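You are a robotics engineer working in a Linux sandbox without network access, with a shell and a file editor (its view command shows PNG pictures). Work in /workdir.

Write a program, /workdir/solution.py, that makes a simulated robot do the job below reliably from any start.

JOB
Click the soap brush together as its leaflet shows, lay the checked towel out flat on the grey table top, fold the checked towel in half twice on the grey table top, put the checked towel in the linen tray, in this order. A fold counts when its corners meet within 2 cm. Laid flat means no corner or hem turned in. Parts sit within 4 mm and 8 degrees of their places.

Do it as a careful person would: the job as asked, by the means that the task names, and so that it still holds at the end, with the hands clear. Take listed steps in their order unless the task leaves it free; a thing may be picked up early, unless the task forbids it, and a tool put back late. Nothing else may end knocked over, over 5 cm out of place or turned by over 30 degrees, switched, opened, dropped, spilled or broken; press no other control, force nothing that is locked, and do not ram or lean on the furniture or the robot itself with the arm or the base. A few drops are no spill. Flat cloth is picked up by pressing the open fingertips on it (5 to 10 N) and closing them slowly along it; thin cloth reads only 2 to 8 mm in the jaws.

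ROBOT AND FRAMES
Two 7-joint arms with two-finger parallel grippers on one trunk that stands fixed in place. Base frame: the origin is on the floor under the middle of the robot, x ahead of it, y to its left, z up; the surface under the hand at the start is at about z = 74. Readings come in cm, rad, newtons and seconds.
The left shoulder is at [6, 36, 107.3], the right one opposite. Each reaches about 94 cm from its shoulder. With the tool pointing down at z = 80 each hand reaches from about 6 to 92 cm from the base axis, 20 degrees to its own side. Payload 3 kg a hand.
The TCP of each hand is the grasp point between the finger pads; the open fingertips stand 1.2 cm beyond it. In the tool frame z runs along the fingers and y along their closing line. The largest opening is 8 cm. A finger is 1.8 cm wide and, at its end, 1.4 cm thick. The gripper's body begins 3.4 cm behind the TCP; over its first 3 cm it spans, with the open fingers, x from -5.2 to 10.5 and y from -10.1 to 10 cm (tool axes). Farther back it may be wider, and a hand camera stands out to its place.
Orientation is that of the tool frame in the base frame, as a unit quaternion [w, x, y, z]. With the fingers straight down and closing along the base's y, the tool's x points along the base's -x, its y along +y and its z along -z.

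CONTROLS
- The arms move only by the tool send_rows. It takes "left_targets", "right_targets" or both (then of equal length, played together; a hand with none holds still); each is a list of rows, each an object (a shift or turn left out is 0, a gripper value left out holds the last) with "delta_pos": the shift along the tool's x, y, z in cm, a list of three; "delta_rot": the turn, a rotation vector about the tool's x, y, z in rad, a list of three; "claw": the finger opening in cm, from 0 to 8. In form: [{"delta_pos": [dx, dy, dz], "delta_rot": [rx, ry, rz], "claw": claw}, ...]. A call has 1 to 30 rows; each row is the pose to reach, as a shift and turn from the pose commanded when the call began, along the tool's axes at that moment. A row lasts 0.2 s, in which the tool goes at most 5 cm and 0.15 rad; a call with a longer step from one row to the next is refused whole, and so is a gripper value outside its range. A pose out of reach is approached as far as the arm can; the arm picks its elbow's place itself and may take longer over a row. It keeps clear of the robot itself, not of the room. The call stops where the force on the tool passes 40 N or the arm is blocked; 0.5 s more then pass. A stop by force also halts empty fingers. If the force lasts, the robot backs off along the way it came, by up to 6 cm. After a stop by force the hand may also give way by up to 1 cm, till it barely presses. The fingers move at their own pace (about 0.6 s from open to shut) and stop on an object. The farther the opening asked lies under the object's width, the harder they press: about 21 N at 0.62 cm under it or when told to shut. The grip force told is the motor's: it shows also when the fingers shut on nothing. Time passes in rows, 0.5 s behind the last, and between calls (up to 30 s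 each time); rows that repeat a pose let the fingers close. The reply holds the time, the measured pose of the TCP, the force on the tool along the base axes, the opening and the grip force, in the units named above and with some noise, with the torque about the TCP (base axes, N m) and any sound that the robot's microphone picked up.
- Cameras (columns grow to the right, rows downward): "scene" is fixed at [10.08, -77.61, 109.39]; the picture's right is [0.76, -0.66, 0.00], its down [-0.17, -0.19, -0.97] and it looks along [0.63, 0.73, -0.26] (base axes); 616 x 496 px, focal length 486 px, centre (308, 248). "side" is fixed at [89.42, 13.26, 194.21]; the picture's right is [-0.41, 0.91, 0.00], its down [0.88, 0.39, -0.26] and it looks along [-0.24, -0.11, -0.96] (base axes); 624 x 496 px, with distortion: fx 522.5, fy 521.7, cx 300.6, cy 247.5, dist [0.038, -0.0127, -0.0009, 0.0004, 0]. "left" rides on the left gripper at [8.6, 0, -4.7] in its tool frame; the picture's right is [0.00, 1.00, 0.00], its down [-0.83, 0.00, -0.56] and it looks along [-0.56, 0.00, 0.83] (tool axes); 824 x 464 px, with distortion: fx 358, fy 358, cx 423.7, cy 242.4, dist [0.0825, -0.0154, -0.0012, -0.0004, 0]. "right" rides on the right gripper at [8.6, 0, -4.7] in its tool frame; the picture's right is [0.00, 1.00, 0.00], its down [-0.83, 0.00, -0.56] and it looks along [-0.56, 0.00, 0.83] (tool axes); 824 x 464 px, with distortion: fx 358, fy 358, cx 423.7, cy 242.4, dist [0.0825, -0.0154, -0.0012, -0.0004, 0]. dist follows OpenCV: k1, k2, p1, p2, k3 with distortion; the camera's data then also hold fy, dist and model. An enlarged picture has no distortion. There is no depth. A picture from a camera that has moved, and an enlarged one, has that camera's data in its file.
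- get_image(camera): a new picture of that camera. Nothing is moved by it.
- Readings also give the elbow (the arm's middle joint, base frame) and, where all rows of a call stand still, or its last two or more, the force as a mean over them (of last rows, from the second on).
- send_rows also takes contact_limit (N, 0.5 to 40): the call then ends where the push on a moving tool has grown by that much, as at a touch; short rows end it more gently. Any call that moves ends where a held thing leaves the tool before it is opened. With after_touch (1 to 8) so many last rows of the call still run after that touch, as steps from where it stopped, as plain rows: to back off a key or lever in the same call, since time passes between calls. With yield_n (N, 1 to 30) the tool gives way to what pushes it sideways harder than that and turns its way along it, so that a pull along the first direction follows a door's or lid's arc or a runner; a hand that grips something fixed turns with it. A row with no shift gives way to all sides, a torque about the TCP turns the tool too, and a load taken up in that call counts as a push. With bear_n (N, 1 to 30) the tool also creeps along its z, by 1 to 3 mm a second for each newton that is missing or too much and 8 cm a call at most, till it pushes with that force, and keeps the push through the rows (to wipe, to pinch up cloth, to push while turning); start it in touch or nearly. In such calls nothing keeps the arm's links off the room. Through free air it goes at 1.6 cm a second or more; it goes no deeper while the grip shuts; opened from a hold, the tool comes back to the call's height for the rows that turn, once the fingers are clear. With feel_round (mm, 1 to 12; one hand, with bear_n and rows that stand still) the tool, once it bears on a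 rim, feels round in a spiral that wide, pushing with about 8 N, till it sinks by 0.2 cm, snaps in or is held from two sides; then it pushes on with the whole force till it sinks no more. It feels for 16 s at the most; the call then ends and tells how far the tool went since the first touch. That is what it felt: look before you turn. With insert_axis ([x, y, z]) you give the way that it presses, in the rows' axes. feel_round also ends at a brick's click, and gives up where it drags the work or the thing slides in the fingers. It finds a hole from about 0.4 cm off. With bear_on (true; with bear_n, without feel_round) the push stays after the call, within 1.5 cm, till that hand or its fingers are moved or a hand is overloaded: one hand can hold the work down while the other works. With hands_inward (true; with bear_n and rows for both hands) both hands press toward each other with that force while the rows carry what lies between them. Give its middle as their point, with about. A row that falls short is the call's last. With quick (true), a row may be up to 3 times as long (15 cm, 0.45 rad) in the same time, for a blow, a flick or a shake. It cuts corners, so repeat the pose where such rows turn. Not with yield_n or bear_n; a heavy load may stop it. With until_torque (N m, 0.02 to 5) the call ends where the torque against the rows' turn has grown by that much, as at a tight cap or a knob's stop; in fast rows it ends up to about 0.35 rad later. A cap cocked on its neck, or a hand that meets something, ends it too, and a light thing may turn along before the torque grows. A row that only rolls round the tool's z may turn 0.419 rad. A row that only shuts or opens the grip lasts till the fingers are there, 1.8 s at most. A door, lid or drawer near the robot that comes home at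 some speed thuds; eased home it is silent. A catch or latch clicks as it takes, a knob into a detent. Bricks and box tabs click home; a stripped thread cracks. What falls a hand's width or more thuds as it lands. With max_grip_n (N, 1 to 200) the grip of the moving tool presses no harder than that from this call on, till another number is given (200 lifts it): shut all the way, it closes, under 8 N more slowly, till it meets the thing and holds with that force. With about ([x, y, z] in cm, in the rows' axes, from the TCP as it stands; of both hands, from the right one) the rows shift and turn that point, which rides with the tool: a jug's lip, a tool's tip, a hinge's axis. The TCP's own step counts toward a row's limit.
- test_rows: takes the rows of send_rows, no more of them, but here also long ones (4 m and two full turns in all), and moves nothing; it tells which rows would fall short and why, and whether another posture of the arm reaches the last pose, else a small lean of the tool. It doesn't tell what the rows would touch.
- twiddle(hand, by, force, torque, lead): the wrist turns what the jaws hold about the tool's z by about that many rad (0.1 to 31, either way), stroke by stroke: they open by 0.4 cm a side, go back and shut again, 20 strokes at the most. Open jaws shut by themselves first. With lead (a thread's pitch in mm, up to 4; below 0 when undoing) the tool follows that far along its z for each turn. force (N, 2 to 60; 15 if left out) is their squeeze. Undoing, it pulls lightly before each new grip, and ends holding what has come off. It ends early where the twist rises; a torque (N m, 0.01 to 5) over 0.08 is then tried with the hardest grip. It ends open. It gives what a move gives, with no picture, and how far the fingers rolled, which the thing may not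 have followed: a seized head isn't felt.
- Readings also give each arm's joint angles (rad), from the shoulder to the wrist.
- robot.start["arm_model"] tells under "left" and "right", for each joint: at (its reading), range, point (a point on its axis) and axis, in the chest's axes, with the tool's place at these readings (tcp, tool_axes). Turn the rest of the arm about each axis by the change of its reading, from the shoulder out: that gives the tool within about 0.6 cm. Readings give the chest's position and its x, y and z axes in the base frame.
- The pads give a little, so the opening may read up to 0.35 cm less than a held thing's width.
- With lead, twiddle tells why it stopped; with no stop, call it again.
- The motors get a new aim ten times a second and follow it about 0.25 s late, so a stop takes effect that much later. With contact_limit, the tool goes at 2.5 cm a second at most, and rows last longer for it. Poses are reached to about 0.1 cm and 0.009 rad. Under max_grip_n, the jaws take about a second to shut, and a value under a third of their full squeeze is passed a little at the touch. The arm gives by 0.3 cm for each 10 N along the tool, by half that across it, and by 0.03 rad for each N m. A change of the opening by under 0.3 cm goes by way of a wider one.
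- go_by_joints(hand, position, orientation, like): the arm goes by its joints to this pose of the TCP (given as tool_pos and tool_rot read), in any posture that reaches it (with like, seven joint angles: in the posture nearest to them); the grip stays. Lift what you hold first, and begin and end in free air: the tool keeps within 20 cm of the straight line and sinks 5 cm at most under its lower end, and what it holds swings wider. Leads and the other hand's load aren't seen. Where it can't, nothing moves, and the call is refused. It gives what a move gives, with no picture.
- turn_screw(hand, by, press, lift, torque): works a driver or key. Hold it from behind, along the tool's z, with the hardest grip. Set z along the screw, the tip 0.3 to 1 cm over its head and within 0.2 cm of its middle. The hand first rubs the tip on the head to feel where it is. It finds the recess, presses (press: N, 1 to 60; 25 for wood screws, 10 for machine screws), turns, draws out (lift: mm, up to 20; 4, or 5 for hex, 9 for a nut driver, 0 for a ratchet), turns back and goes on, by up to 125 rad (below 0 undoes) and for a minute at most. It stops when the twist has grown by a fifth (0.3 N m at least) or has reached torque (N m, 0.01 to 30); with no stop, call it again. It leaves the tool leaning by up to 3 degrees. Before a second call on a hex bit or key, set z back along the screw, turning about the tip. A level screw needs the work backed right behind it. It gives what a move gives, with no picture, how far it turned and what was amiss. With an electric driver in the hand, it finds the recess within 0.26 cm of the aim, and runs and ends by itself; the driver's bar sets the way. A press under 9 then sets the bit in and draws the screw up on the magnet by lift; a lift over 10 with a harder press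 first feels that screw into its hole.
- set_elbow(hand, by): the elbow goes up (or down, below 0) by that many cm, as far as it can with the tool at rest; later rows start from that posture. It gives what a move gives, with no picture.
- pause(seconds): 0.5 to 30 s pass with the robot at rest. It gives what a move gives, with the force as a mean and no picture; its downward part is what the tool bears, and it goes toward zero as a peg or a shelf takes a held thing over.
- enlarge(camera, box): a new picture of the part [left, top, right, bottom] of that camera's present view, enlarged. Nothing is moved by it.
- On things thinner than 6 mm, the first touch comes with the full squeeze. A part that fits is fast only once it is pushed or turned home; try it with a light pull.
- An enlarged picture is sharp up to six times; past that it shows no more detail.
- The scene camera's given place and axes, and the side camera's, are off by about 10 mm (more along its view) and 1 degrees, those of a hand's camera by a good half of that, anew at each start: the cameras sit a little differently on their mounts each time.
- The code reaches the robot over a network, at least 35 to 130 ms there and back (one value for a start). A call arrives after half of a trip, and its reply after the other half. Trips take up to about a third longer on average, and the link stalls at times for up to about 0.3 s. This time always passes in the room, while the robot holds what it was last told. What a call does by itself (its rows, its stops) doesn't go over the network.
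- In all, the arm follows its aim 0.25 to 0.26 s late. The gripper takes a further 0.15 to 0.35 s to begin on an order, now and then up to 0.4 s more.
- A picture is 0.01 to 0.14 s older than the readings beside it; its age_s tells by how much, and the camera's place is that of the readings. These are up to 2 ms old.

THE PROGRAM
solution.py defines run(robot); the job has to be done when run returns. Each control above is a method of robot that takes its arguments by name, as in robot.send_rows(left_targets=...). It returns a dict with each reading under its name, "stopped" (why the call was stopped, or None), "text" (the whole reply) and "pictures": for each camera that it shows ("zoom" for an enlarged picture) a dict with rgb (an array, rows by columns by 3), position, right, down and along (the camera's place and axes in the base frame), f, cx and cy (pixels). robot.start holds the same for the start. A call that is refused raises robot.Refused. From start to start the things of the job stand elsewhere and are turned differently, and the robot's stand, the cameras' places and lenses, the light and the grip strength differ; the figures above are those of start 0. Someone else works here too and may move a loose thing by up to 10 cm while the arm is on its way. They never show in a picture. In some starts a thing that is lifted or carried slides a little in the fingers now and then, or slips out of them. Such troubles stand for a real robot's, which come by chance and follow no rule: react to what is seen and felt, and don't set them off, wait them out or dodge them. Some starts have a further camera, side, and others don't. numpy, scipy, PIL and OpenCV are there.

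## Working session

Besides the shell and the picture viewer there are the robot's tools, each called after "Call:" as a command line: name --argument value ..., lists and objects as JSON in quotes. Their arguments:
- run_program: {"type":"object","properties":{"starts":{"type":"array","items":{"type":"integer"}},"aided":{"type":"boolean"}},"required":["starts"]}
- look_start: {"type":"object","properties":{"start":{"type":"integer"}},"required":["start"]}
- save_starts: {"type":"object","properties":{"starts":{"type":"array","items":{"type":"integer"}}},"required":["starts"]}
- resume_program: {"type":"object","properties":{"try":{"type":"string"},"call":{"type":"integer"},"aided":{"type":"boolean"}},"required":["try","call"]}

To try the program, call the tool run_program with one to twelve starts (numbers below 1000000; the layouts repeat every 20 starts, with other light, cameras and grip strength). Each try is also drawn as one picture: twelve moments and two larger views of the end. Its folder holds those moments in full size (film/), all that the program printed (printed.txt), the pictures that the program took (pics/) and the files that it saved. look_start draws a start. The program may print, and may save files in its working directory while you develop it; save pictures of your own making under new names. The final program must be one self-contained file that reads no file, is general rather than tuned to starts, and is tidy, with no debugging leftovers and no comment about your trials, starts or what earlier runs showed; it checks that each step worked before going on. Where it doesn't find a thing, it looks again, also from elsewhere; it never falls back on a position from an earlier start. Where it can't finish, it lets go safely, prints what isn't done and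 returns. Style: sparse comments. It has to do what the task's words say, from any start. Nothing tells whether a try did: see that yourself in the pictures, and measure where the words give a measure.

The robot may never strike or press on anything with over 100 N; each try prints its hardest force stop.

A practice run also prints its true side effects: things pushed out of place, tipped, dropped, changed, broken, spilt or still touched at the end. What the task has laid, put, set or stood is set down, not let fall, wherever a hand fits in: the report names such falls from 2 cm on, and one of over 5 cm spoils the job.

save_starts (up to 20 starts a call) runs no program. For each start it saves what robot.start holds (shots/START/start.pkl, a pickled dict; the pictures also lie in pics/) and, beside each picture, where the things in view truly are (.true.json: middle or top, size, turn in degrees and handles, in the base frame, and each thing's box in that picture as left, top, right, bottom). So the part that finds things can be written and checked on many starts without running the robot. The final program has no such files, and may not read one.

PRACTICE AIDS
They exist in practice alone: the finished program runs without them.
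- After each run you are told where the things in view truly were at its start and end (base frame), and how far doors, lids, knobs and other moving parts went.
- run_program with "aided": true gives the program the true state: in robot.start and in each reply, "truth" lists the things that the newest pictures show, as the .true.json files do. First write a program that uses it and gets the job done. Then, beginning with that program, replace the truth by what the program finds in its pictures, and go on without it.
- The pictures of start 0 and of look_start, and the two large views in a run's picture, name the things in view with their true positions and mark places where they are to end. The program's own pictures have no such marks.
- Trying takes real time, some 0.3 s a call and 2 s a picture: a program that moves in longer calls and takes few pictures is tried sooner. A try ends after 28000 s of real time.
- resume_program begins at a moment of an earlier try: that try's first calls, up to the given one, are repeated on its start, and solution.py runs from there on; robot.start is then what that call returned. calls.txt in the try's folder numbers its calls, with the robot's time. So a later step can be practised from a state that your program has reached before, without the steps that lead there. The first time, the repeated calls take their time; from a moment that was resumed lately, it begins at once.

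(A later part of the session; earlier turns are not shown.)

View /workdir/v/a.jpg

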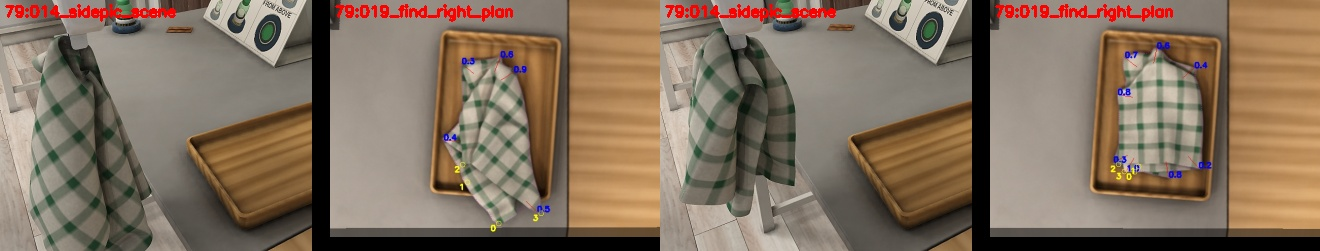

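```bash
cd /workdir && wc -l src/*.py && cat src/g_towel.py
```

```text
  219 src/a_base.py
  228 src/b_cam.py
   56 src/c_site.py
  164 src/d_find.py
  122 src/e_cloth.py
  308 src/f_brush.py
  488 src/g_towel.py
 1585 total


class Towel:
    """Lays the towel out, folds it and puts it in the tray."""

    def __init__(self, arms, eyes, site):
        self.arms, self.eyes, self.site = arms, eyes, site
        self.twist = {}
        self.laid = 1
        self.relays = self.strokes = self.skims = self.misses = 0
        self.fresh = "right"
        self.choose_room()

    def choose_room(self):
        """Finds where the flat towel has most room, not far from the tray and the table's front edge."""
        site = self.site
        share = np.linspace(-0.5, 0.5, 13)
        rim = np.vstack([lattice((-0.5, 0.5), share, (0,)), lattice(share, (-0.5, 0.5), (0,))]) * [SHORT, LONG, 0]
        places = lattice(site.front + SHORT / 2 + np.arange(1, 2.6, 0.5),
                         site.tray[0][1] + TRAY_HALF[1] + LONG / 2 + np.arange(0, 8, 0.5), (TABLE,))
        best = -math.inf
        for angle in np.linspace(-0.08, 0.08, 9):
            points = places[:, None] + rim @ turn([0, 0, angle]).T
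            margins = np.minimum(site.gaps(points), points[..., 0] - site.front)
            elbow_room = site.gaps(points + 6 * UP, but=("tray",))
            score = -(np.exp(-margins) + np.exp(-elbow_room / 3)).sum(1) - 0.2 * places[:, :2].sum(1) - 100 * angle ** 2
            if score.max() > best:
                best, self.room, self.angle = score.max(), places[score.argmax(), :2], angle

    def spot(self, ahead, left):
        """A place given from the middle of the room chosen for the towel."""
        return self.room + frame(self.angle) @ [ahead, left]

    def see(self, hand, middle, half, z=0.15):
        z += TABLE
        view = self.eyes.look(hand, at(middle, z) + lattice((-half[0], half[0]), (-half[1], half[1]), (0,)))
        plan = Plan(self.site.screen(view), middle, half, z)
        plan.seen &= self.site.on_table(plan.xy)
        return Cloth(plan)

    def lookout(self, hand, middle, distance=46):
        return self.eyes.pose_for(hand, at(middle, TABLE), distance)

    def aside(self, hand):
        return np.array([52, SIDE[hand] * max(46, SIDE[hand] * self.room[1] + 56), TABLE + 38]), down()

    def stand_over(self, middle):
        """Brings the empty right hand to look down on a place, and the left one out of its way."""
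        arms, poses = self.arms, {"left": self.aside("left"), "right": self.lookout("right", middle, 48)}
        arms.move(self.rise([h for h in HANDS if arms.pos(h)[2] < TABLE + 14], 12), poses)
        for hand in HANDS:
            arms.unwind(hand, *poses[hand])
        arms.grip(["right"], 8)

    def find(self, expected):
        """Looks down on the towel with empty hands, first where it is expected."""
        for middle in (expected, self.room, self.site.tray[0], self.spot(0, 22), self.spot(-8, -15)):
            for _ in range(2):
                self.stand_over(middle)
                cloth = self.see("right", middle, (23, 32), self.floor(middle) + 0.2)
                if cloth.area < 60 or dist(cloth.middle, middle) < (5 if cloth.area > 600 else 12):
                    break
                middle = cloth.middle
            if cloth.area > 60:
                return cloth
        raise Failed("the towel shows nowhere on the table")

    def floor(self, place, margin=5.0):
        """The height of the tray's floor where a place lies well inside the tray, else zero."""
        middle, angle = self.site.tray
        return TRAY_FLOOR * (np.abs((place - middle) @ frame(angle)) < TRAY_HALF - margin).all()

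    def rise(self, hands, by):
        return {h: self.arms.leaned(h, self.arms.pos(h) + by * UP, self.arms.rot(h), 0.8) for h in hands}

    def holding(self, hand, place, height, inward, but=()):
        """The pose in which a hand holds its pinch so that the cloth leaves it at the given bearing."""
        for extra in np.arange(0, 20, 0.5):
            point = at(place, TABLE + height + extra)
            rotation = self.arms.leaned(hand, point + TIP * UP, down(inward + self.twist[hand]), 1.2)[1]
            position = point - TIP * rotation[:, 2]
            if self.site.room_for(position, rotation, 4, but) > 0.5:
                break
        return position, rotation

    def carry(self, *legs, **options):
        stopped = self.arms.move(*legs, **options)
        if any(self.arms.width(h) < EMPTY for h in self.twist) or (stopped and "contact_limit" not in options):
            raise Lost(stopped or "the towel slipped out")
        return stopped

    def stance(self, hand, place, inward, along, opening, swing=0.0):
        """The best pose for a pinch that closes along or across the inward bearing, and its yaw from that."""
        options, floor = [], self.floor(place)
        for twist in (-math.pi / 2, math.pi / 2) if along else (0, math.pi):
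            wrist = [abs(self.arms.wrist(hand, place, inward + twist + s)) for s in (0, swing)]
            for pitch in np.arange(-0.8, 0.81, 0.05) if wrist[0] < WRIST_PLAY else ():
                rotation = down(inward + twist, pitch)
                position = at(place, TABLE + floor + 0.9 * abs(math.sin(pitch))) - TIP * rotation[:, 2]
                if self.arms.slack(hand, position + 2 * UP, rotation) > 0.8:
                    room = self.site.room_for(position, rotation, opening, ("tray",) if floor else ())
                    if room > 0.3:
                        cost = 3 * abs(pitch) + 0.05 * sum(w ** 3 for w in wrist) + max(0, 1.2 - room)
                        options.append((cost, position, rotation, twist))
        return min(options, key=lambda o: o[0])[1:] + (opening,) if options else None

    def corner_stance(self, hand, corner, later, misses=0):
        """A pinch at a corner, the smallest in reach that has not missed yet; later is the cloth's bearing to come."""
        inward = bearing(corner.inward)
        stances = (self.stance(hand, corner.place + depth * corner.inward, inward, along, opening, later - inward)
                   for along, depth, opening in NIPS[misses % len(NIPS):] + NIPS)
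        return next(filter(None, stances), None)

    def touch(self, stances, press, clear=1.6):
        """Sets the open fingertips on the cloth and presses."""
        arms = self.arms
        if not all(stances.values()) or dist(*(stances[h][0] if h in stances else arms.pos(h) for h in HANDS)) < 11:
            raise Lost("no room for the hand")
        self.carry({h: arms.leaned(h, s[0] + 12 * UP, s[1], 0.8) for h, s in stances.items()},
                   {h: arms.leaned(h, s[0] + clear * UP, s[1], 0.3) for h, s in stances.items()},
                   claw={h: s[3] for h, s in stances.items()})
        arms.move({h: (s[0] + 0.5 * UP, s[1]) for h, s in stances.items()}, contact_limit=3.5)
        if any(dist(arms.pos(h), s[0]) > max(2.2, clear / 2) for h, s in stances.items()):
            raise Lost("the hand did not get down to the towel")
        arms.grip(stances, None, None, None, bear_n=press)

    def slide(self, steps, press):
        """Moves the pressing fingertips; each hand's steps are (shift from where it stands, opening)."""
        arms = self.arms
        if arms.send({h: [(arms.pos(h) + at(shift, 0), arms.rot(h), opening) for shift, opening in own]
                      for h, own in steps.items()}, bear_n=press, max_grip_n=15):
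            arms.send({h: [(*arms.pose(h), own[-1][1])] for h, own in steps.items()}, max_grip_n=15)

    def take_hold(self, stances, thickness):
        arms = self.arms
        arms.move(self.rise(stances, 0.8), claw=dict.fromkeys(stances, 0), hold=2, max_grip_n=16)
        DEBUG_PRINT("pinched", *(f"{h[0]} {arms.width(h)}" for h in stances))
        if not all(thickness[0] < arms.width(h) < thickness[1] for h in stances):
            self.release(stances)
            raise Missed("the pinch did not take the cloth as it should")
        self.twist.update({h: s[2] for h, s in stances.items()})

    def pinch(self, stances, clear=1.6, ease=0.0):
        """Shuts the fingertips on the cloth; they may first ease toward the other hand."""
        self.touch(stances, 6, clear)
        toward = {h: unit((self.arms.pos(OTHER[h]) - self.arms.pos(h))[:2]) * ease for h in stances}
        shares = [(0.5, 1), (1, 1)] * (ease > 0) + [(1, 1), (1, 0), (1, 0)]
        self.slide({h: [(k * toward[h], w * s[3]) for k, w in shares] for h, s in stances.items()}, 6)
        self.take_hold(stances, ANY_PLIES)

    def release(self, hands, opening=4.0):
        self.arms.grip(hands, opening)
        for hand in hands:
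            self.twist.pop(hand, None)

    def let_go(self):
        """Sets down whatever is still held, within the towel's room."""
        arms = self.arms
        held = [h for h in self.twist if arms.width(h) > EMPTY and arms.pos(h)[2] > TABLE + 5]
        if held:
            high = max(arms.pos(h)[2] for h in held) - TABLE
            free = [h for h in HANDS if h not in held]
            over, low = ({h: self.holding(h, self.spot(-2, SIDE[h] * (13 if len(held) == 2 else 6)), z,
                                          -SIDE[h] * math.pi / 2) for h in held} for z in (max(high, 20), 3))
            arms.move(self.rise(free, 10), {h: self.aside(h) for h in free}, over, low)
        self.release(HANDS, 5.0)

    def hang_length(self, hand):
        """How far the towel hangs below a hand, seen from the side by the other."""
        view = self.site.screen(self.eyes.look(OTHER[hand]))
        top = self.arms.pos(hand) + TIP * self.arms.rot(hand)[:, 2]
        across = unit(np.cross(top - view.eye, UP))
        drop, aside = np.mgrid[15:60:0.15, -15:15:0.15]
        uv = view.pixels(top - drop[..., None] * UP + aside[..., None] * across).astype(np.float32)
        seen = cv2.remap(view.clear, uv, None, cv2.INTER_NEAREST) > 0
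        _, green, warm = tones(cv2.remap(view.rgb, uv, None, cv2.INTER_LINEAR))
        stripes = opened(seen & (green - np.percentile(green[seen], 25) > 0.05)
                         & (warm - np.median(warm[seen]) < 0.2), 1)
        pieces = blobs(closed(stripes, 12), 800)
        return drop[pieces[0]].max() + 1.0 if pieces else 25.0

    def peek(self, hand, middle, half):
        """Looks down on a place with one hand while the other holds on."""
        self.carry(self.rise([hand], 10 * (self.arms.pos(hand)[2] < TABLE + 14)),
                   {hand: self.lookout(hand, middle + [0, 6 * SIDE[hand]], 41)})
        return self.see(hand, middle, half)

    def take_corner(self, hand, window, cost, later, ease=0.0, cloth=None):
        """Pinches the corner of least cost in a window (middle, half size), while the other hand holds on."""
        for misses in range(3):
            corner = min((cloth if cloth and not misses else self.peek(hand, *window)).corners(), key=cost, default=None)
            DEBUG_PRINT("corner", corner and (corner.place - self.room).round(), corner and corner.flaw)
            if corner is None:
                break
            with contextlib.suppress(Missed):
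                return self.pinch({hand: self.corner_stance(hand, corner, later, misses)}, ease=ease)
        raise Lost("no corner could be taken")

    def trail(self, hand, enough):
        """Lets the towel hang, draws its lowest corner out on the table and takes that with the other hand.

        The first hand holds on only if the towel hung long enough.
        """
        side, other = SIDE[hand], OTHER[hand]
        start, inward = self.spot(-2, -15 * side), -side * math.pi / 2
        watch = self.arms.leaned(other, at((max(54, start[0] - 6), start[1] - 36 * side), TABLE + 30), down(1.45 * side, 0.75))
        self.carry(self.rise(HANDS, 15), {hand: self.holding(hand, start, 58, inward), other: watch}, claw={other: 8}, hold=2)
        length = self.hang_length(hand)
        DEBUG_PRINT("hang", hand[0], length)
        path = [(0, length + 1), (9, length - 4), (24, length - 16), (38, length - 27), (35, 4)][:4 + (length < enough)]
        legs = [{hand: self.holding(hand, self.spot(-2, side * (run - 15)), max(height, 4), inward)} for run, height in path]
        self.carry(*legs, speed=18)
        if length < enough:
            self.release([hand])
            self.carry(self.rise([hand], 12), {hand: self.aside(hand)})
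        self.take_corner(other, (self.spot(-2, -4 * side), (17, 24)), lambda c: side * c.place[1] + 4 * c.flaw, -inward)

    def span(self):
        return dist(*(self.arms.pos(h) + TIP * self.arms.rot(h)[:, 2] for h in HANDS))

    def stretch(self, most):
        """Draws the hands apart until the cloth between them is taut; returns their distance."""
        arms = self.arms
        step = unit(arms.pos("left") - arms.pos("right")) * (most - self.span()) / 2
        self.carry({h: arms.leaned(h, arms.pos(h) + SIDE[h] * step, arms.rot(h), 0.5) for h in HANDS}, contact_limit=2.0)
        DEBUG_PRINT("span", self.span())
        return self.span()

    def both(self, ahead, span, height, slant=0.0, left=0.0, veer=0.0):
        """Poses for both hands abreast; the slant turns their pinches toward cloth that lies ahead."""
        return {h: self.holding(h, self.spot(*(frame(veer) @ [0, SIDE[h] * span / 2] + [ahead, left])), height,
                                self.angle + veer - SIDE[h] * (math.pi / 2 - slant)) for h in HANDS}

    def lift_apart(self):
        """Lifts the towel between both hands and draws it taut."""
        span = np.clip(self.span() - 5, 33, 44)
        self.carry(self.rise([h for h in HANDS if self.arms.pos(h)[2] < TABLE + 14], 10), self.both(9, span, 38))
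        return self.stretch(57) - 1.0

    def open_diagonal(self, span, hand, sure=False):
        """With opposite corners in hand, draws the other two out on the table and takes the upper flap's long hem."""
        def take(by, ahead, outward, care, seen=None):
            place = self.spot(ahead, SIDE[by] * outward)
            self.take_corner(by, window, lambda c: dist(c.place, place) + care * c.flaw, -SIDE[by] * 0.75 * math.pi, 1.6, seen)
            self.fresh = by

        self.carry(*(self.both(ahead, span, height) for ahead, height in ((15, 33), (13, 28), (7, 24))), speed=10)
        self.carry(self.both(-12, span, 5), speed=16)
        self.release([hand])
        window = self.room, (20, 35)
        cloth = self.peek(hand, *window)
        DEBUG_PRINT("weave", hand[0], round(math.degrees(cloth.weave(self.spot(-0.5, 0)) - self.angle)))
        if sure or (cloth.weave(self.spot(-0.5, 0)) - self.angle - 0.73) * SIDE[hand] > 0:
            take(hand, 11, 10, 6, cloth)
        else:
            take(hand, -15, 45, 1, cloth)
            self.release([OTHER[hand]])
            take(OTHER[hand], 11, 11, 6)

    def lay(self, way, flip=False):
        """Lifts the towel by a long hem and lays it out, moving back (-1) or ahead over the table's edge (1)."""
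        slant, span = 0 if flip else -way * math.pi / 4, np.clip(self.span() - 2, 26, 39)
        self.carry(self.rise(HANDS, 8), self.both(-way * 4, span, 40, slant), self.both(-way * 13, span, 40, slant))
        span = self.stretch(LONG + 1) - 0.8
        if span > LONG - 1:
            raise Lost("these are not neighbouring corners")
        brink = self.site.front - self.room[0]
        path = ([(brink - 6, 38), (brink - 6, 22), (-10, 12), (4, 5), (10, 3.5), (13.2, 1.5)] if way > 0 else
                [(19, 34), (16, 29), (10, 25), (0, 15), (-10, 6), (-14.7, 1.5)])
        self.carry(*(self.both(ahead, span, height, slant) for ahead, height in path), speed=16)
        self.release(HANDS, 5.0)
        self.laid, self.strokes, self.skims = way, 0, 0

    def skim(self, sheet):
        """Sweeps the shut fingertips out over the blunt corners, just above the cloth, to open what is turned up."""
        arms = self.arms
        self.skims += 1
        for k in np.flatnonzero(sheet.blunt > 0.9 * SHARP):
            hand = HANDS[k // 2]
            inward = unit(-SIDE[hand] * sheet.left + sheet.ahead * (1 if k in (0, 3) else -1))
            ends = ((depth, self.stance(hand, sheet.corners[k] + depth * inward, bearing(inward), False, 0.5))
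                    for depth in np.arange(-2, 3))
            depth, stance = next((end for end in ends if end[1]), (0, None))
            DEBUG_PRINT("skim", k, sheet.blunt[k], depth if stance else None)
            if stance:
                end, rotation = stance[0] + 0.4 * UP, stance[1]
                start = end + (max(9, 2 * sheet.blunt[k] + 4) - depth) * at(inward, 0)
                self.carry({hand: arms.leaned(hand, start + 10 * UP, rotation, 0.8), OTHER[hand]: self.aside(OTHER[hand])},
                           {hand: (start + 1.5 * UP, rotation)}, claw={hand: 0.5})
                self.carry({hand: start}, {hand: start}, {hand: end}, speed=8)
                self.carry(self.rise([hand], 12))

    def smooth(self, sheet):
        """Strokes the ends of the shorter long hem outward with the fingertips."""
        way = 1 if sheet.lengths[1] < sheet.lengths[0] else -1
        stances, strokes = {}, {}
        for hand, corner, width in zip(HANDS, sheet.corners[[1, 2] if way > 0 else [0, 3]], sheet.widths):
            axes = np.array([-SIDE[hand] * sheet.left, -way * sheet.ahead])
            inward = axes.sum(0)
            stances[hand] = next(filter(None, (self.stance(hand, corner + depth * inward, bearing(inward), False, 3.5)
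                                               for depth in (4.2, 5.5, 7))), None)
            strokes[hand] = -np.clip([(LONG - sheet.lengths.min()) / 2, 0.6 * (SHORT - width)], 0.3, [2.2, 1.4]) @ axes
        self.strokes += 1
        self.touch(stances, 4)
        self.slide({h: [(k * strokes[h], 5.0) for k in (0.2, 0.4, 0.6, 0.8, 1, 1)] for h in HANDS}, 4)

    def unravel(self, cloth, folded):
        """From any heap, works its way to two neighbouring corners and lays the towel out."""
        corners = sorted(cloth.corners(), key=lambda c: c.flaw + 0.1 * folded * c.place.sum())
        options = ((h, self.corner_stance(h, c, -SIDE[h] * math.pi / 2, self.misses))
                   for c in corners[self.misses // 2:] for h in HANDS)
        hand, stance = next((o for o in options if o[1]), ("right", self.stance("right", cloth.middle, 0, False, 6.0)))
        self.arms.go(OTHER[hand], self.aside(OTHER[hand]))
        self.pinch({hand: stance}, clear=4)
        for enough in (52, 51, 50, 49, 47, 0):
            self.trail(hand, enough)
            hand = OTHER[hand]
            if len(self.twist) == 2:
                break
        span = self.lift_apart()
        if span > LONG - 2:
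            self.open_diagonal(span, hand)
        self.lay(1)

    def relay(self, cloth, way, flip=False):
        """Lays the towel out anew by the ends of its near (-1) or far (1) hem, if that lies open."""
        for pair in itertools.permutations((c for c in cloth.corners() if c.flaw < 0.6), 2):
            hem = pair[0].place - pair[1].place
            beyond = -way * (cloth.outline - pair[0].place) @ left_of(unit(hem))
            if LONG - 2 - 3 * flip < np.linalg.norm(hem) < LONG + 2 and hem[1] > 33 and beyond.max() < 3:
                stances = {h: self.corner_stance(h, c, bearing(c.inward), self.misses) for h, c in zip(HANDS, pair)}
                if all(stances.values()):
                    DEBUG_PRINT("lay", way, flip)
                    self.pinch(stances, ease=1.6)
                    self.lay(1 if flip else way, flip)
                    return True
        return False

    def renew(self, cloth, sheet):
        """Keeps the better far corner and lets the other three fall open by way of the diagonal."""
        def fault(hand):
            k = HANDS.index(hand)
            return max(0, sheet.blunt[1 + k] - 1) + 0.4 * max(0, SHORT - 1.3 - sheet.widths[k]) + 0.5 * (hand != self.fresh)

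        keep, stances = min(HANDS, key=fault), {}
        for hand in HANDS:
            outward = frame(self.angle) @ [1 if hand == keep else -1, SIDE[hand]]
            corner = max(cloth.corners(), key=lambda c: c.place @ outward - 2 * c.flaw)
            stances[hand] = self.corner_stance(hand, corner, -SIDE[hand] * math.pi / 2, self.misses)
        if all(stances.values()):
            DEBUG_PRINT("renew keep", keep[0], "fresh", self.fresh[0])
            self.pinch(stances, clear=2.5, ease=1.6)
            self.open_diagonal(self.lift_apart(), OTHER[keep], sure=True)
            self.lay(1)
        return all(stances.values())

    def spread(self, cloth, sheet, folded):
        """Takes one step toward a flat towel: the smallest that its shape allows."""
        nearly = sheet.area > 0.89 * LONG * SHORT and sheet.lengths.max() > LONG - 1.8 and sheet.widths.max() > SHORT - 1.8
        if nearly and not self.skims and sheet.ragged < 6 and sheet.blunt.max() > (SHARP if self.strokes else 1.7):
            self.skim(sheet)
        elif nearly and self.strokes < 2 and sheet.ragged < 3.2 and sheet.blunt.max() < (SHARP if self.strokes else 1.7):
            DEBUG_PRINT("smooth")
            self.smooth(sheet)
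        else:
            self.relays += 1
            wide = sheet.area > 0.7 * LONG * SHORT and self.relays < 5 and self.misses < 3
            cures = [lambda: self.relay(cloth, -self.laid), lambda: self.renew(cloth, sheet),
                     lambda: sheet.lengths.max() < LONG - 1.8 and self.relay(cloth, -1, True)]
            random.shuffle(cures)
            if not (wide and any(cure() for cure in cures)):
                self.relays = 0
                self.unravel(cloth, folded)

    def fold_lengthwise(self, sheet):
        """Lifts the towel by the middle of its short hems, so that it hangs double, and draws it on over the table's edge."""
        a, b, c, d = sheet.corners
        places = {"left": (a + b) / 2 - 2.2 * sheet.left, "right": (c + d) / 2 + 2.2 * sheet.left}
        self.pinch({h: self.stance(h, p, bearing(-SIDE[h] * sheet.left), False, 5.0) for h, p in places.items()})
        span, brink = self.span(), self.site.front - self.room[0]
        self.carry(self.rise(HANDS, 12), self.both(-2, span, 18), self.both(brink - 7, span, 17), speed=15, hold=2)
        self.carry(*(self.both(brink + run, span, height, 0, 0, -self.angle)
                     for run, height in ((-7, 5), (6, 4), (16.5, 1.5))), speed=13)
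        self.release(HANDS)

    def fold_across(self, strip):
        """Lifts the doubled towel across its middle, so that it hangs fourfold, and draws it on over the table's edge."""
        brink, crease = self.shove(strip, {h: 13.5 * SIDE[h] for h in HANDS})
        arms, near = self.arms, "right" if brink[1] > 0 else "left"
        far, side = OTHER[near], SIDE[near]

        def pair(middle, height, share):
            poses, swing = {}, -side * share * math.pi / 2
            for hand, way, tilt, yaw in ((near, -1, TILT - 0.3 * share, -side * math.pi / 2 - swing), (far, 1, 0.3, math.pi)):
                rotation = turn(swing * UP) @ turn([0, way * tilt, 0]) @ down(yaw)
                poses[hand] = at(middle + way * span / 2 * heading(swing), TABLE + height) - TIP * rotation[:, 2], rotation
            return poses

        rotation = turn([0, 0.3, 0]) @ down(math.pi)
        stance = at(crease - [2.0, 0], TABLE + 0.3) - TIP * rotation[:, 2], rotation, 0, 4.5
        arms.go(far, (stance[0] + [4, -side * 18, 14], rotation))
        self.take_jutting(near, brink, TWO_PLIES)
        self.pinch({far: stance}, clear=2.5)
        span, middle = self.span() - 0.8, (brink + crease) / 2
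        start = np.array([brink[0], max(brink[1], -3)])
        self.carry(pair(middle + [1, 0], 7, 0), pair(middle + [2, 0], 27, 0), speed=13)
        self.carry(*(pair(middle + k * (start - [8, 0] - middle), 27, k) for k in (0.25, 0.5, 0.75, 1)), hold=3)
        DEBUG["pic"]()
        self.carry(*(pair(start + [run, 0], height, 1) for run, height in ((-8, 7), (7, 6), (19, 4), (25.5, 1.5))), speed=13)
        self.release(HANDS)
        arms.move(*({h: arms.pos(h) + [0, out * SIDE[h], up] for h in HANDS} for out, up in ((3, 0.5), (8, 12))), speed=12)

    def drag(self, offsets, path):
        """Presses the open fingertips on a crease and slides the towel; the path holds the crease's place and bearing."""
        def fingers(hand, place, angle):
            return place + frame(angle) @ [-0.7, offsets[hand]]

        arms, first = self.arms, path[0][1]
        self.touch({h: self.stance(h, fingers(h, *path[0]), first, False, 8.0, path[-1][1] - first) for h in offsets}, 4, 3.5)
        stopped = arms.send({h: [(at(fingers(h, *p), arms.pos(h)[2]) - TIP * arms.rot(h)[:, 2] * [1, 1, 0],
                                  arms.rot(h) @ turn([0, 0, first - p[1]]), None) for p in path] for h in offsets}, bear_n=4)
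        arms.move(self.rise(offsets, 9))
        if stopped:
            raise Lost(stopped)

    def slanted(self, hand, place, height, tilt, opening, yaw=0.0):
        """The pose with the fingers slanting ahead, one below the other, and the lower one's tip at a place."""
        rotation = turn(yaw * UP) @ turn([0, -tilt, 0]) @ down(-SIDE[hand] * math.pi / 2)
        return at(place, TABLE + height) + rotation @ [0, SIDE[hand] * opening / 2, -TIP], rotation

    def take_jutting(self, hand, brink, thickness):
        """Slips the lower finger under the cloth that juts over the table's edge, raises it and shuts the other on it."""
        legs = [{hand: self.slanted(hand, brink + [ahead, 0], height, tilt, 8)} for ahead, height, tilt in SCOOP]
        self.carry(*legs[:3], claw={hand: 8})
        self.carry(*legs[3:], speed=6)
        ahead, height, tilt = SCOOP[-1]
        self.arms.send({hand: [(*self.slanted(hand, brink + [ahead, 0], height, tilt, w), w)
                               for w in np.linspace(7.5, 0, 13)]}, max_grip_n=16)
        self.take_hold({hand: (*self.arms.pose(hand), -SIDE[hand] * math.pi / 2)}, thickness)

    def put_in_tray(self, pack):
        """Takes the folded towel by its open end, stands its crease in the tray's far end and lays it back from there."""
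        hand, (middle, angle) = "right", self.site.tray

        def pose(run, height, tilt, opening=0.0):
            return self.slanted(hand, middle + run * heading(angle), height, tilt, opening, angle)

        self.arms.go("left", self.aside("left"))
        brink = self.shove(pack, {hand: 0})[0]
        self.take_jutting(hand, brink, FOUR_PLIES)
        DEBUG["pic"]()
        self.carry(*({hand: self.slanted(hand, brink + [run, 0], height, 0.5, 0)} for run, height in ((2, 8), (9, 19), (15, 29))),
                   speed=15)
        self.carry({hand: pose(11, 29, 0.5)}, speed=15, hold=4)
        DEBUG["pic"]()
        self.carry(*({hand: pose(run, height, 0.45)} for run, height in ((11, 23), (8, 20), (0, 14), (-6.5, 7), (-9.6, 2.0))),
                   speed=11)
        DEBUG["pic"]()
        self.arms.send({hand: [(*pose(-9.6, 2.0, 0.45, 0.7 * w), w) for w in (1, 2, 3, 4, 4, 4)]})
        self.release([hand])
        self.arms.go(hand, pose(-11, 4, 0.45, 2.8), pose(-13, 9, 0.45, 2.8), speed=8)

    def sight_tray(self):
        middle = self.site.tray[0]
        self.stand_over(middle)
        self.site.tray = find_tray([self.site.screen(self.eyes.look("right"))], middle, (34, 34)) or self.site.tray

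    def stow(self):
        """Looks at the towel after every step, and does next what its shape calls for."""
        stage, expected = -1, self.spot(0, -8)
        for _ in range(ROUNDS):
            cloth, before = self.find(expected), stage
            sheet = Sheet(cloth.outline)
            stage = next((k for k, shape in enumerate(SHAPES[:stage + 2]) if self.misses < 5 and sheet.fits(*shape)), -1)
            stage = DEBUG_STAGE(stage, sheet, self)
            if stage == 2 and all(self.floor(corner, 0.3) for corner in sheet.corners):
                return
            try:
                if stage >= 0:
                    (self.fold_lengthwise, self.fold_across, self.put_in_tray)[stage](sheet)
                else:
                    self.spread(cloth, sheet, before >= 0)
                self.misses, expected = 0, (self.spot(-6, 0), self.spot(-4, 3), self.site.tray[0], self.room)[stage]
            except Lost as e:
                DEBUG_PRINT("LOST", e)
                self.let_go()
                self.misses, expected = self.misses + 1, self.room
        raise Failed("the towel does not come to lie as it should")
```

```bash
cd /workdir && cat src/e_cloth.py
```

```text
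LONG, SHORT = 47.0, 33.0
# Flat, folded once and folded twice: the range of lengths, the range of widths and the least area.
SHAPES = (((44.8, 48.5), (31.7, 34.2), 0.978 * LONG * SHORT),
          ((45.0, 48.8), (15.0, 17.5), 0.48 * LONG * SHORT),
          ((21.5, 24.6), (15.5, 17.8), 0.23 * LONG * SHORT))
NIPS = ((False, 2.4, 4.5), (True, 3.1, 3.6), (False, 3.2, 6.0), (True, 4.5, 5.5))
EMPTY, ANY_PLIES, TWO_PLIES, FOUR_PLIES = 0.07, (0.11, 1.7), (0.17, 0.7), (0.3, 1.2)
JUT, TILT = 2.7, 0.66
# The lower fingertip's way under jutting cloth: its place from the table's edge, its height and the hand's tilt.
SCOOP = ((-4.5, 9, 0), (-5.5, 3, 0.1), (-5, -0.5, 0.52), (-3, -2.8, 0.64), (-0.8, -3.5, TILT),
         (-1.5, -1.7, TILT), (-1.2, -0.4, TILT), (-0.6, 0.6, TILT), (0.3, 1.3, TILT))
SHARP = 1.15
ROUNDS = 120


class Corner:
    """A convex point of the towel's outline."""

    def __init__(self, place, inward, flaw):
        self.place, self.inward, self.flaw = place, inward, flaw


def cloth_layers(rgb, seen, cell):
    """The masks of the green stripes in a picture and of the whole checked cloth."""
    light, green, warm = tones(rgb)
    if not seen.any():
        return seen, seen
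    plain = seen & (np.abs(warm - np.median(warm[seen & (np.abs(warm) < 0.45)])) < 0.15)
    green = green - np.percentile(green[plain], 20)
    warm = warm - np.median(warm[plain])
    stripes = opened(seen & (green > 0.045) & (warm < 0.2) & (warm > -0.15 - 1.5 * green), 1)
    away = clearance(stripes) * cell
    table = plain & (away > 3.0)
    for _ in range(3):
        lift = light - spread_over(light, table, 3 / cell)
        table &= lift > -0.06
    even = np.hypot(*np.gradient(blur(light, 1.2))) < 0.016
    table = ndimage.binary_propagation(table & even, mask=even)
    white = plain & (away < 3.0) & (lift > 0.1) & ~table
    white &= light - spread_over(light, white & closed(stripes, 1.5 / cell), 2 / cell) > -1.2 * lift
    white = opened(white, 1)
    white &= ndimage.binary_propagation(stripes, mask=white | (away < 0.35))
    pieces = blobs(closed(stripes | white, 1.5 / cell))
    if not pieces:
        return stripes, np.zeros_like(seen)
    return stripes, ndimage.binary_fill_holes(max(pieces, key=lambda m: (m & stripes).sum()))


class Cloth:
    """The towel as it shows in a plan of the table."""

    def __init__(self, plan):
        self.plan = plan
        self.stripes, self.mask = cloth_layers(plan.rgb, plan.seen, plan.cell)
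        self.area = self.mask.sum() * plan.cell ** 2
        self.outline = np.zeros((0, 2))
        if self.area > 20:
            contours, _ = cv2.findContours(self.mask.astype(np.uint8), cv2.RETR_EXTERNAL, cv2.CHAIN_APPROX_NONE)
            ring = ndimage.gaussian_filter1d(plan.place(max(contours, key=len)[:, 0]), 1.5, axis=0, mode="wrap")
            run = lengths_along(ring)
            self.outline = resampled(ring, run, np.arange(0, run[-1], 0.1))
            self.middle = plan.xy[self.mask].mean(0)

    def weave(self, place):
        """The bearing of the stripes about a place, up to a quarter turn."""
        dx, dy = np.gradient(tones(self.plan.rgb, 2.0)[1])
        slope = (dx + 1j * dy)[(np.linalg.norm(self.plan.xy - place, axis=-1) < 4.5) & (clearance(~self.mask) > 5)]
        return np.angle((slope ** 4 / (np.abs(slope) ** 2 + 1e-12)).sum()) / 4 % (math.pi / 2)

    def corners(self):
        """The outline's points; the flaw tells how far each is from a square corner with straight sides."""
        ring = self.outline
        if len(ring) < 150:
            return []
        sides = {n: [np.arctan2(*(np.roll(ring, s * n, 0) - ring).T[::-1]) for s in (1, -1)] for n in (12, 25, 45)}
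        angle = {n: (a - b) % (2 * math.pi) for n, (a, b) in sides.items()}
        hidden = self.plan.sample(clearance(~np.pad(self.plan.seen[1:-1, 1:-1], 1)), ring) * self.plan.cell < 1.0
        found = []
        for i in np.flatnonzero((angle[25] == ndimage.minimum_filter1d(angle[25], 35, mode="wrap"))
                                & (angle[25] < 2.5) & ~hidden):
            bent = sum(abs(wrap(sides[12][k][i] - sides[45][k][i])) for k in (0, 1))
            found.append(Corner(ring[i], heading(sides[45][1][i] + angle[45][i] / 2),
                                abs(angle[25][i] - 1.65) + 0.7 * bent))
        return found


class Sheet:
    """The quadrilateral that fits an outline: corners near left, far left, far right, near right."""

    def __init__(self, outline):
        box = cv2.boxPoints(cv2.minAreaRect(outline.astype(np.float32))).astype(float)
        along = unit(max(box[1] - box[0], box[2] - box[1], key=np.linalg.norm))
        axes = frame(wrap(bearing(along) - math.pi / 2, math.pi))
        box = np.array([box[np.argmax(box @ axes @ signs)] for signs in ((-1, 1), (1, 1), (1, -1), (-1, -1))])
        self.corners = np.array([self.corner(outline, box[i], box[i - 1], box[i - 3]) for i in range(4)])
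        a, b, c, d = self.corners
        self.middle = self.corners.mean(0)
        self.left = unit(a + b - c - d)
        self.ahead = -left_of(self.left)
        self.lengths, self.widths = np.array([dist(a, d), dist(b, c)]), np.array([dist(a, b), dist(d, c)])
        self.area = cv2.contourArea(outline.astype(np.float32))
        ring = self.corners.astype(np.float32)
        self.ragged = max(abs(cv2.pointPolygonTest(ring, tuple(map(float, p)), True)) for p in outline[::3])
        self.blunt = np.array([np.linalg.norm(outline - p, axis=1).min() for p in self.corners])

    def fits(self, lengths, widths, area):
        """Whether it is a neat oblong of such a size."""
        return (all(lengths[0] < v < lengths[1] for v in self.lengths) and all(widths[0] < v < widths[1] for v in self.widths)
                and self.area > area and self.ragged < 1.5 and self.blunt.max() < SHARP)

    @staticmethod
    def corner(outline, place, *neighbours):
        """Where the two edges that run into a corner of the bounding box meet."""
        axes = np.array([unit(n - place) for n in neighbours])
        local = (outline - place) @ axes.T
        inset = np.zeros(2)
        for k in (0, 1):
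            edge = local[(local[:, 1 - k] > 2.5) & (local[:, 1 - k] < 8) & (local[:, k] < 2.5), k]
            inset[k] = np.median(edge) if len(edge) else 0.0
        return place + inset @ axes
```

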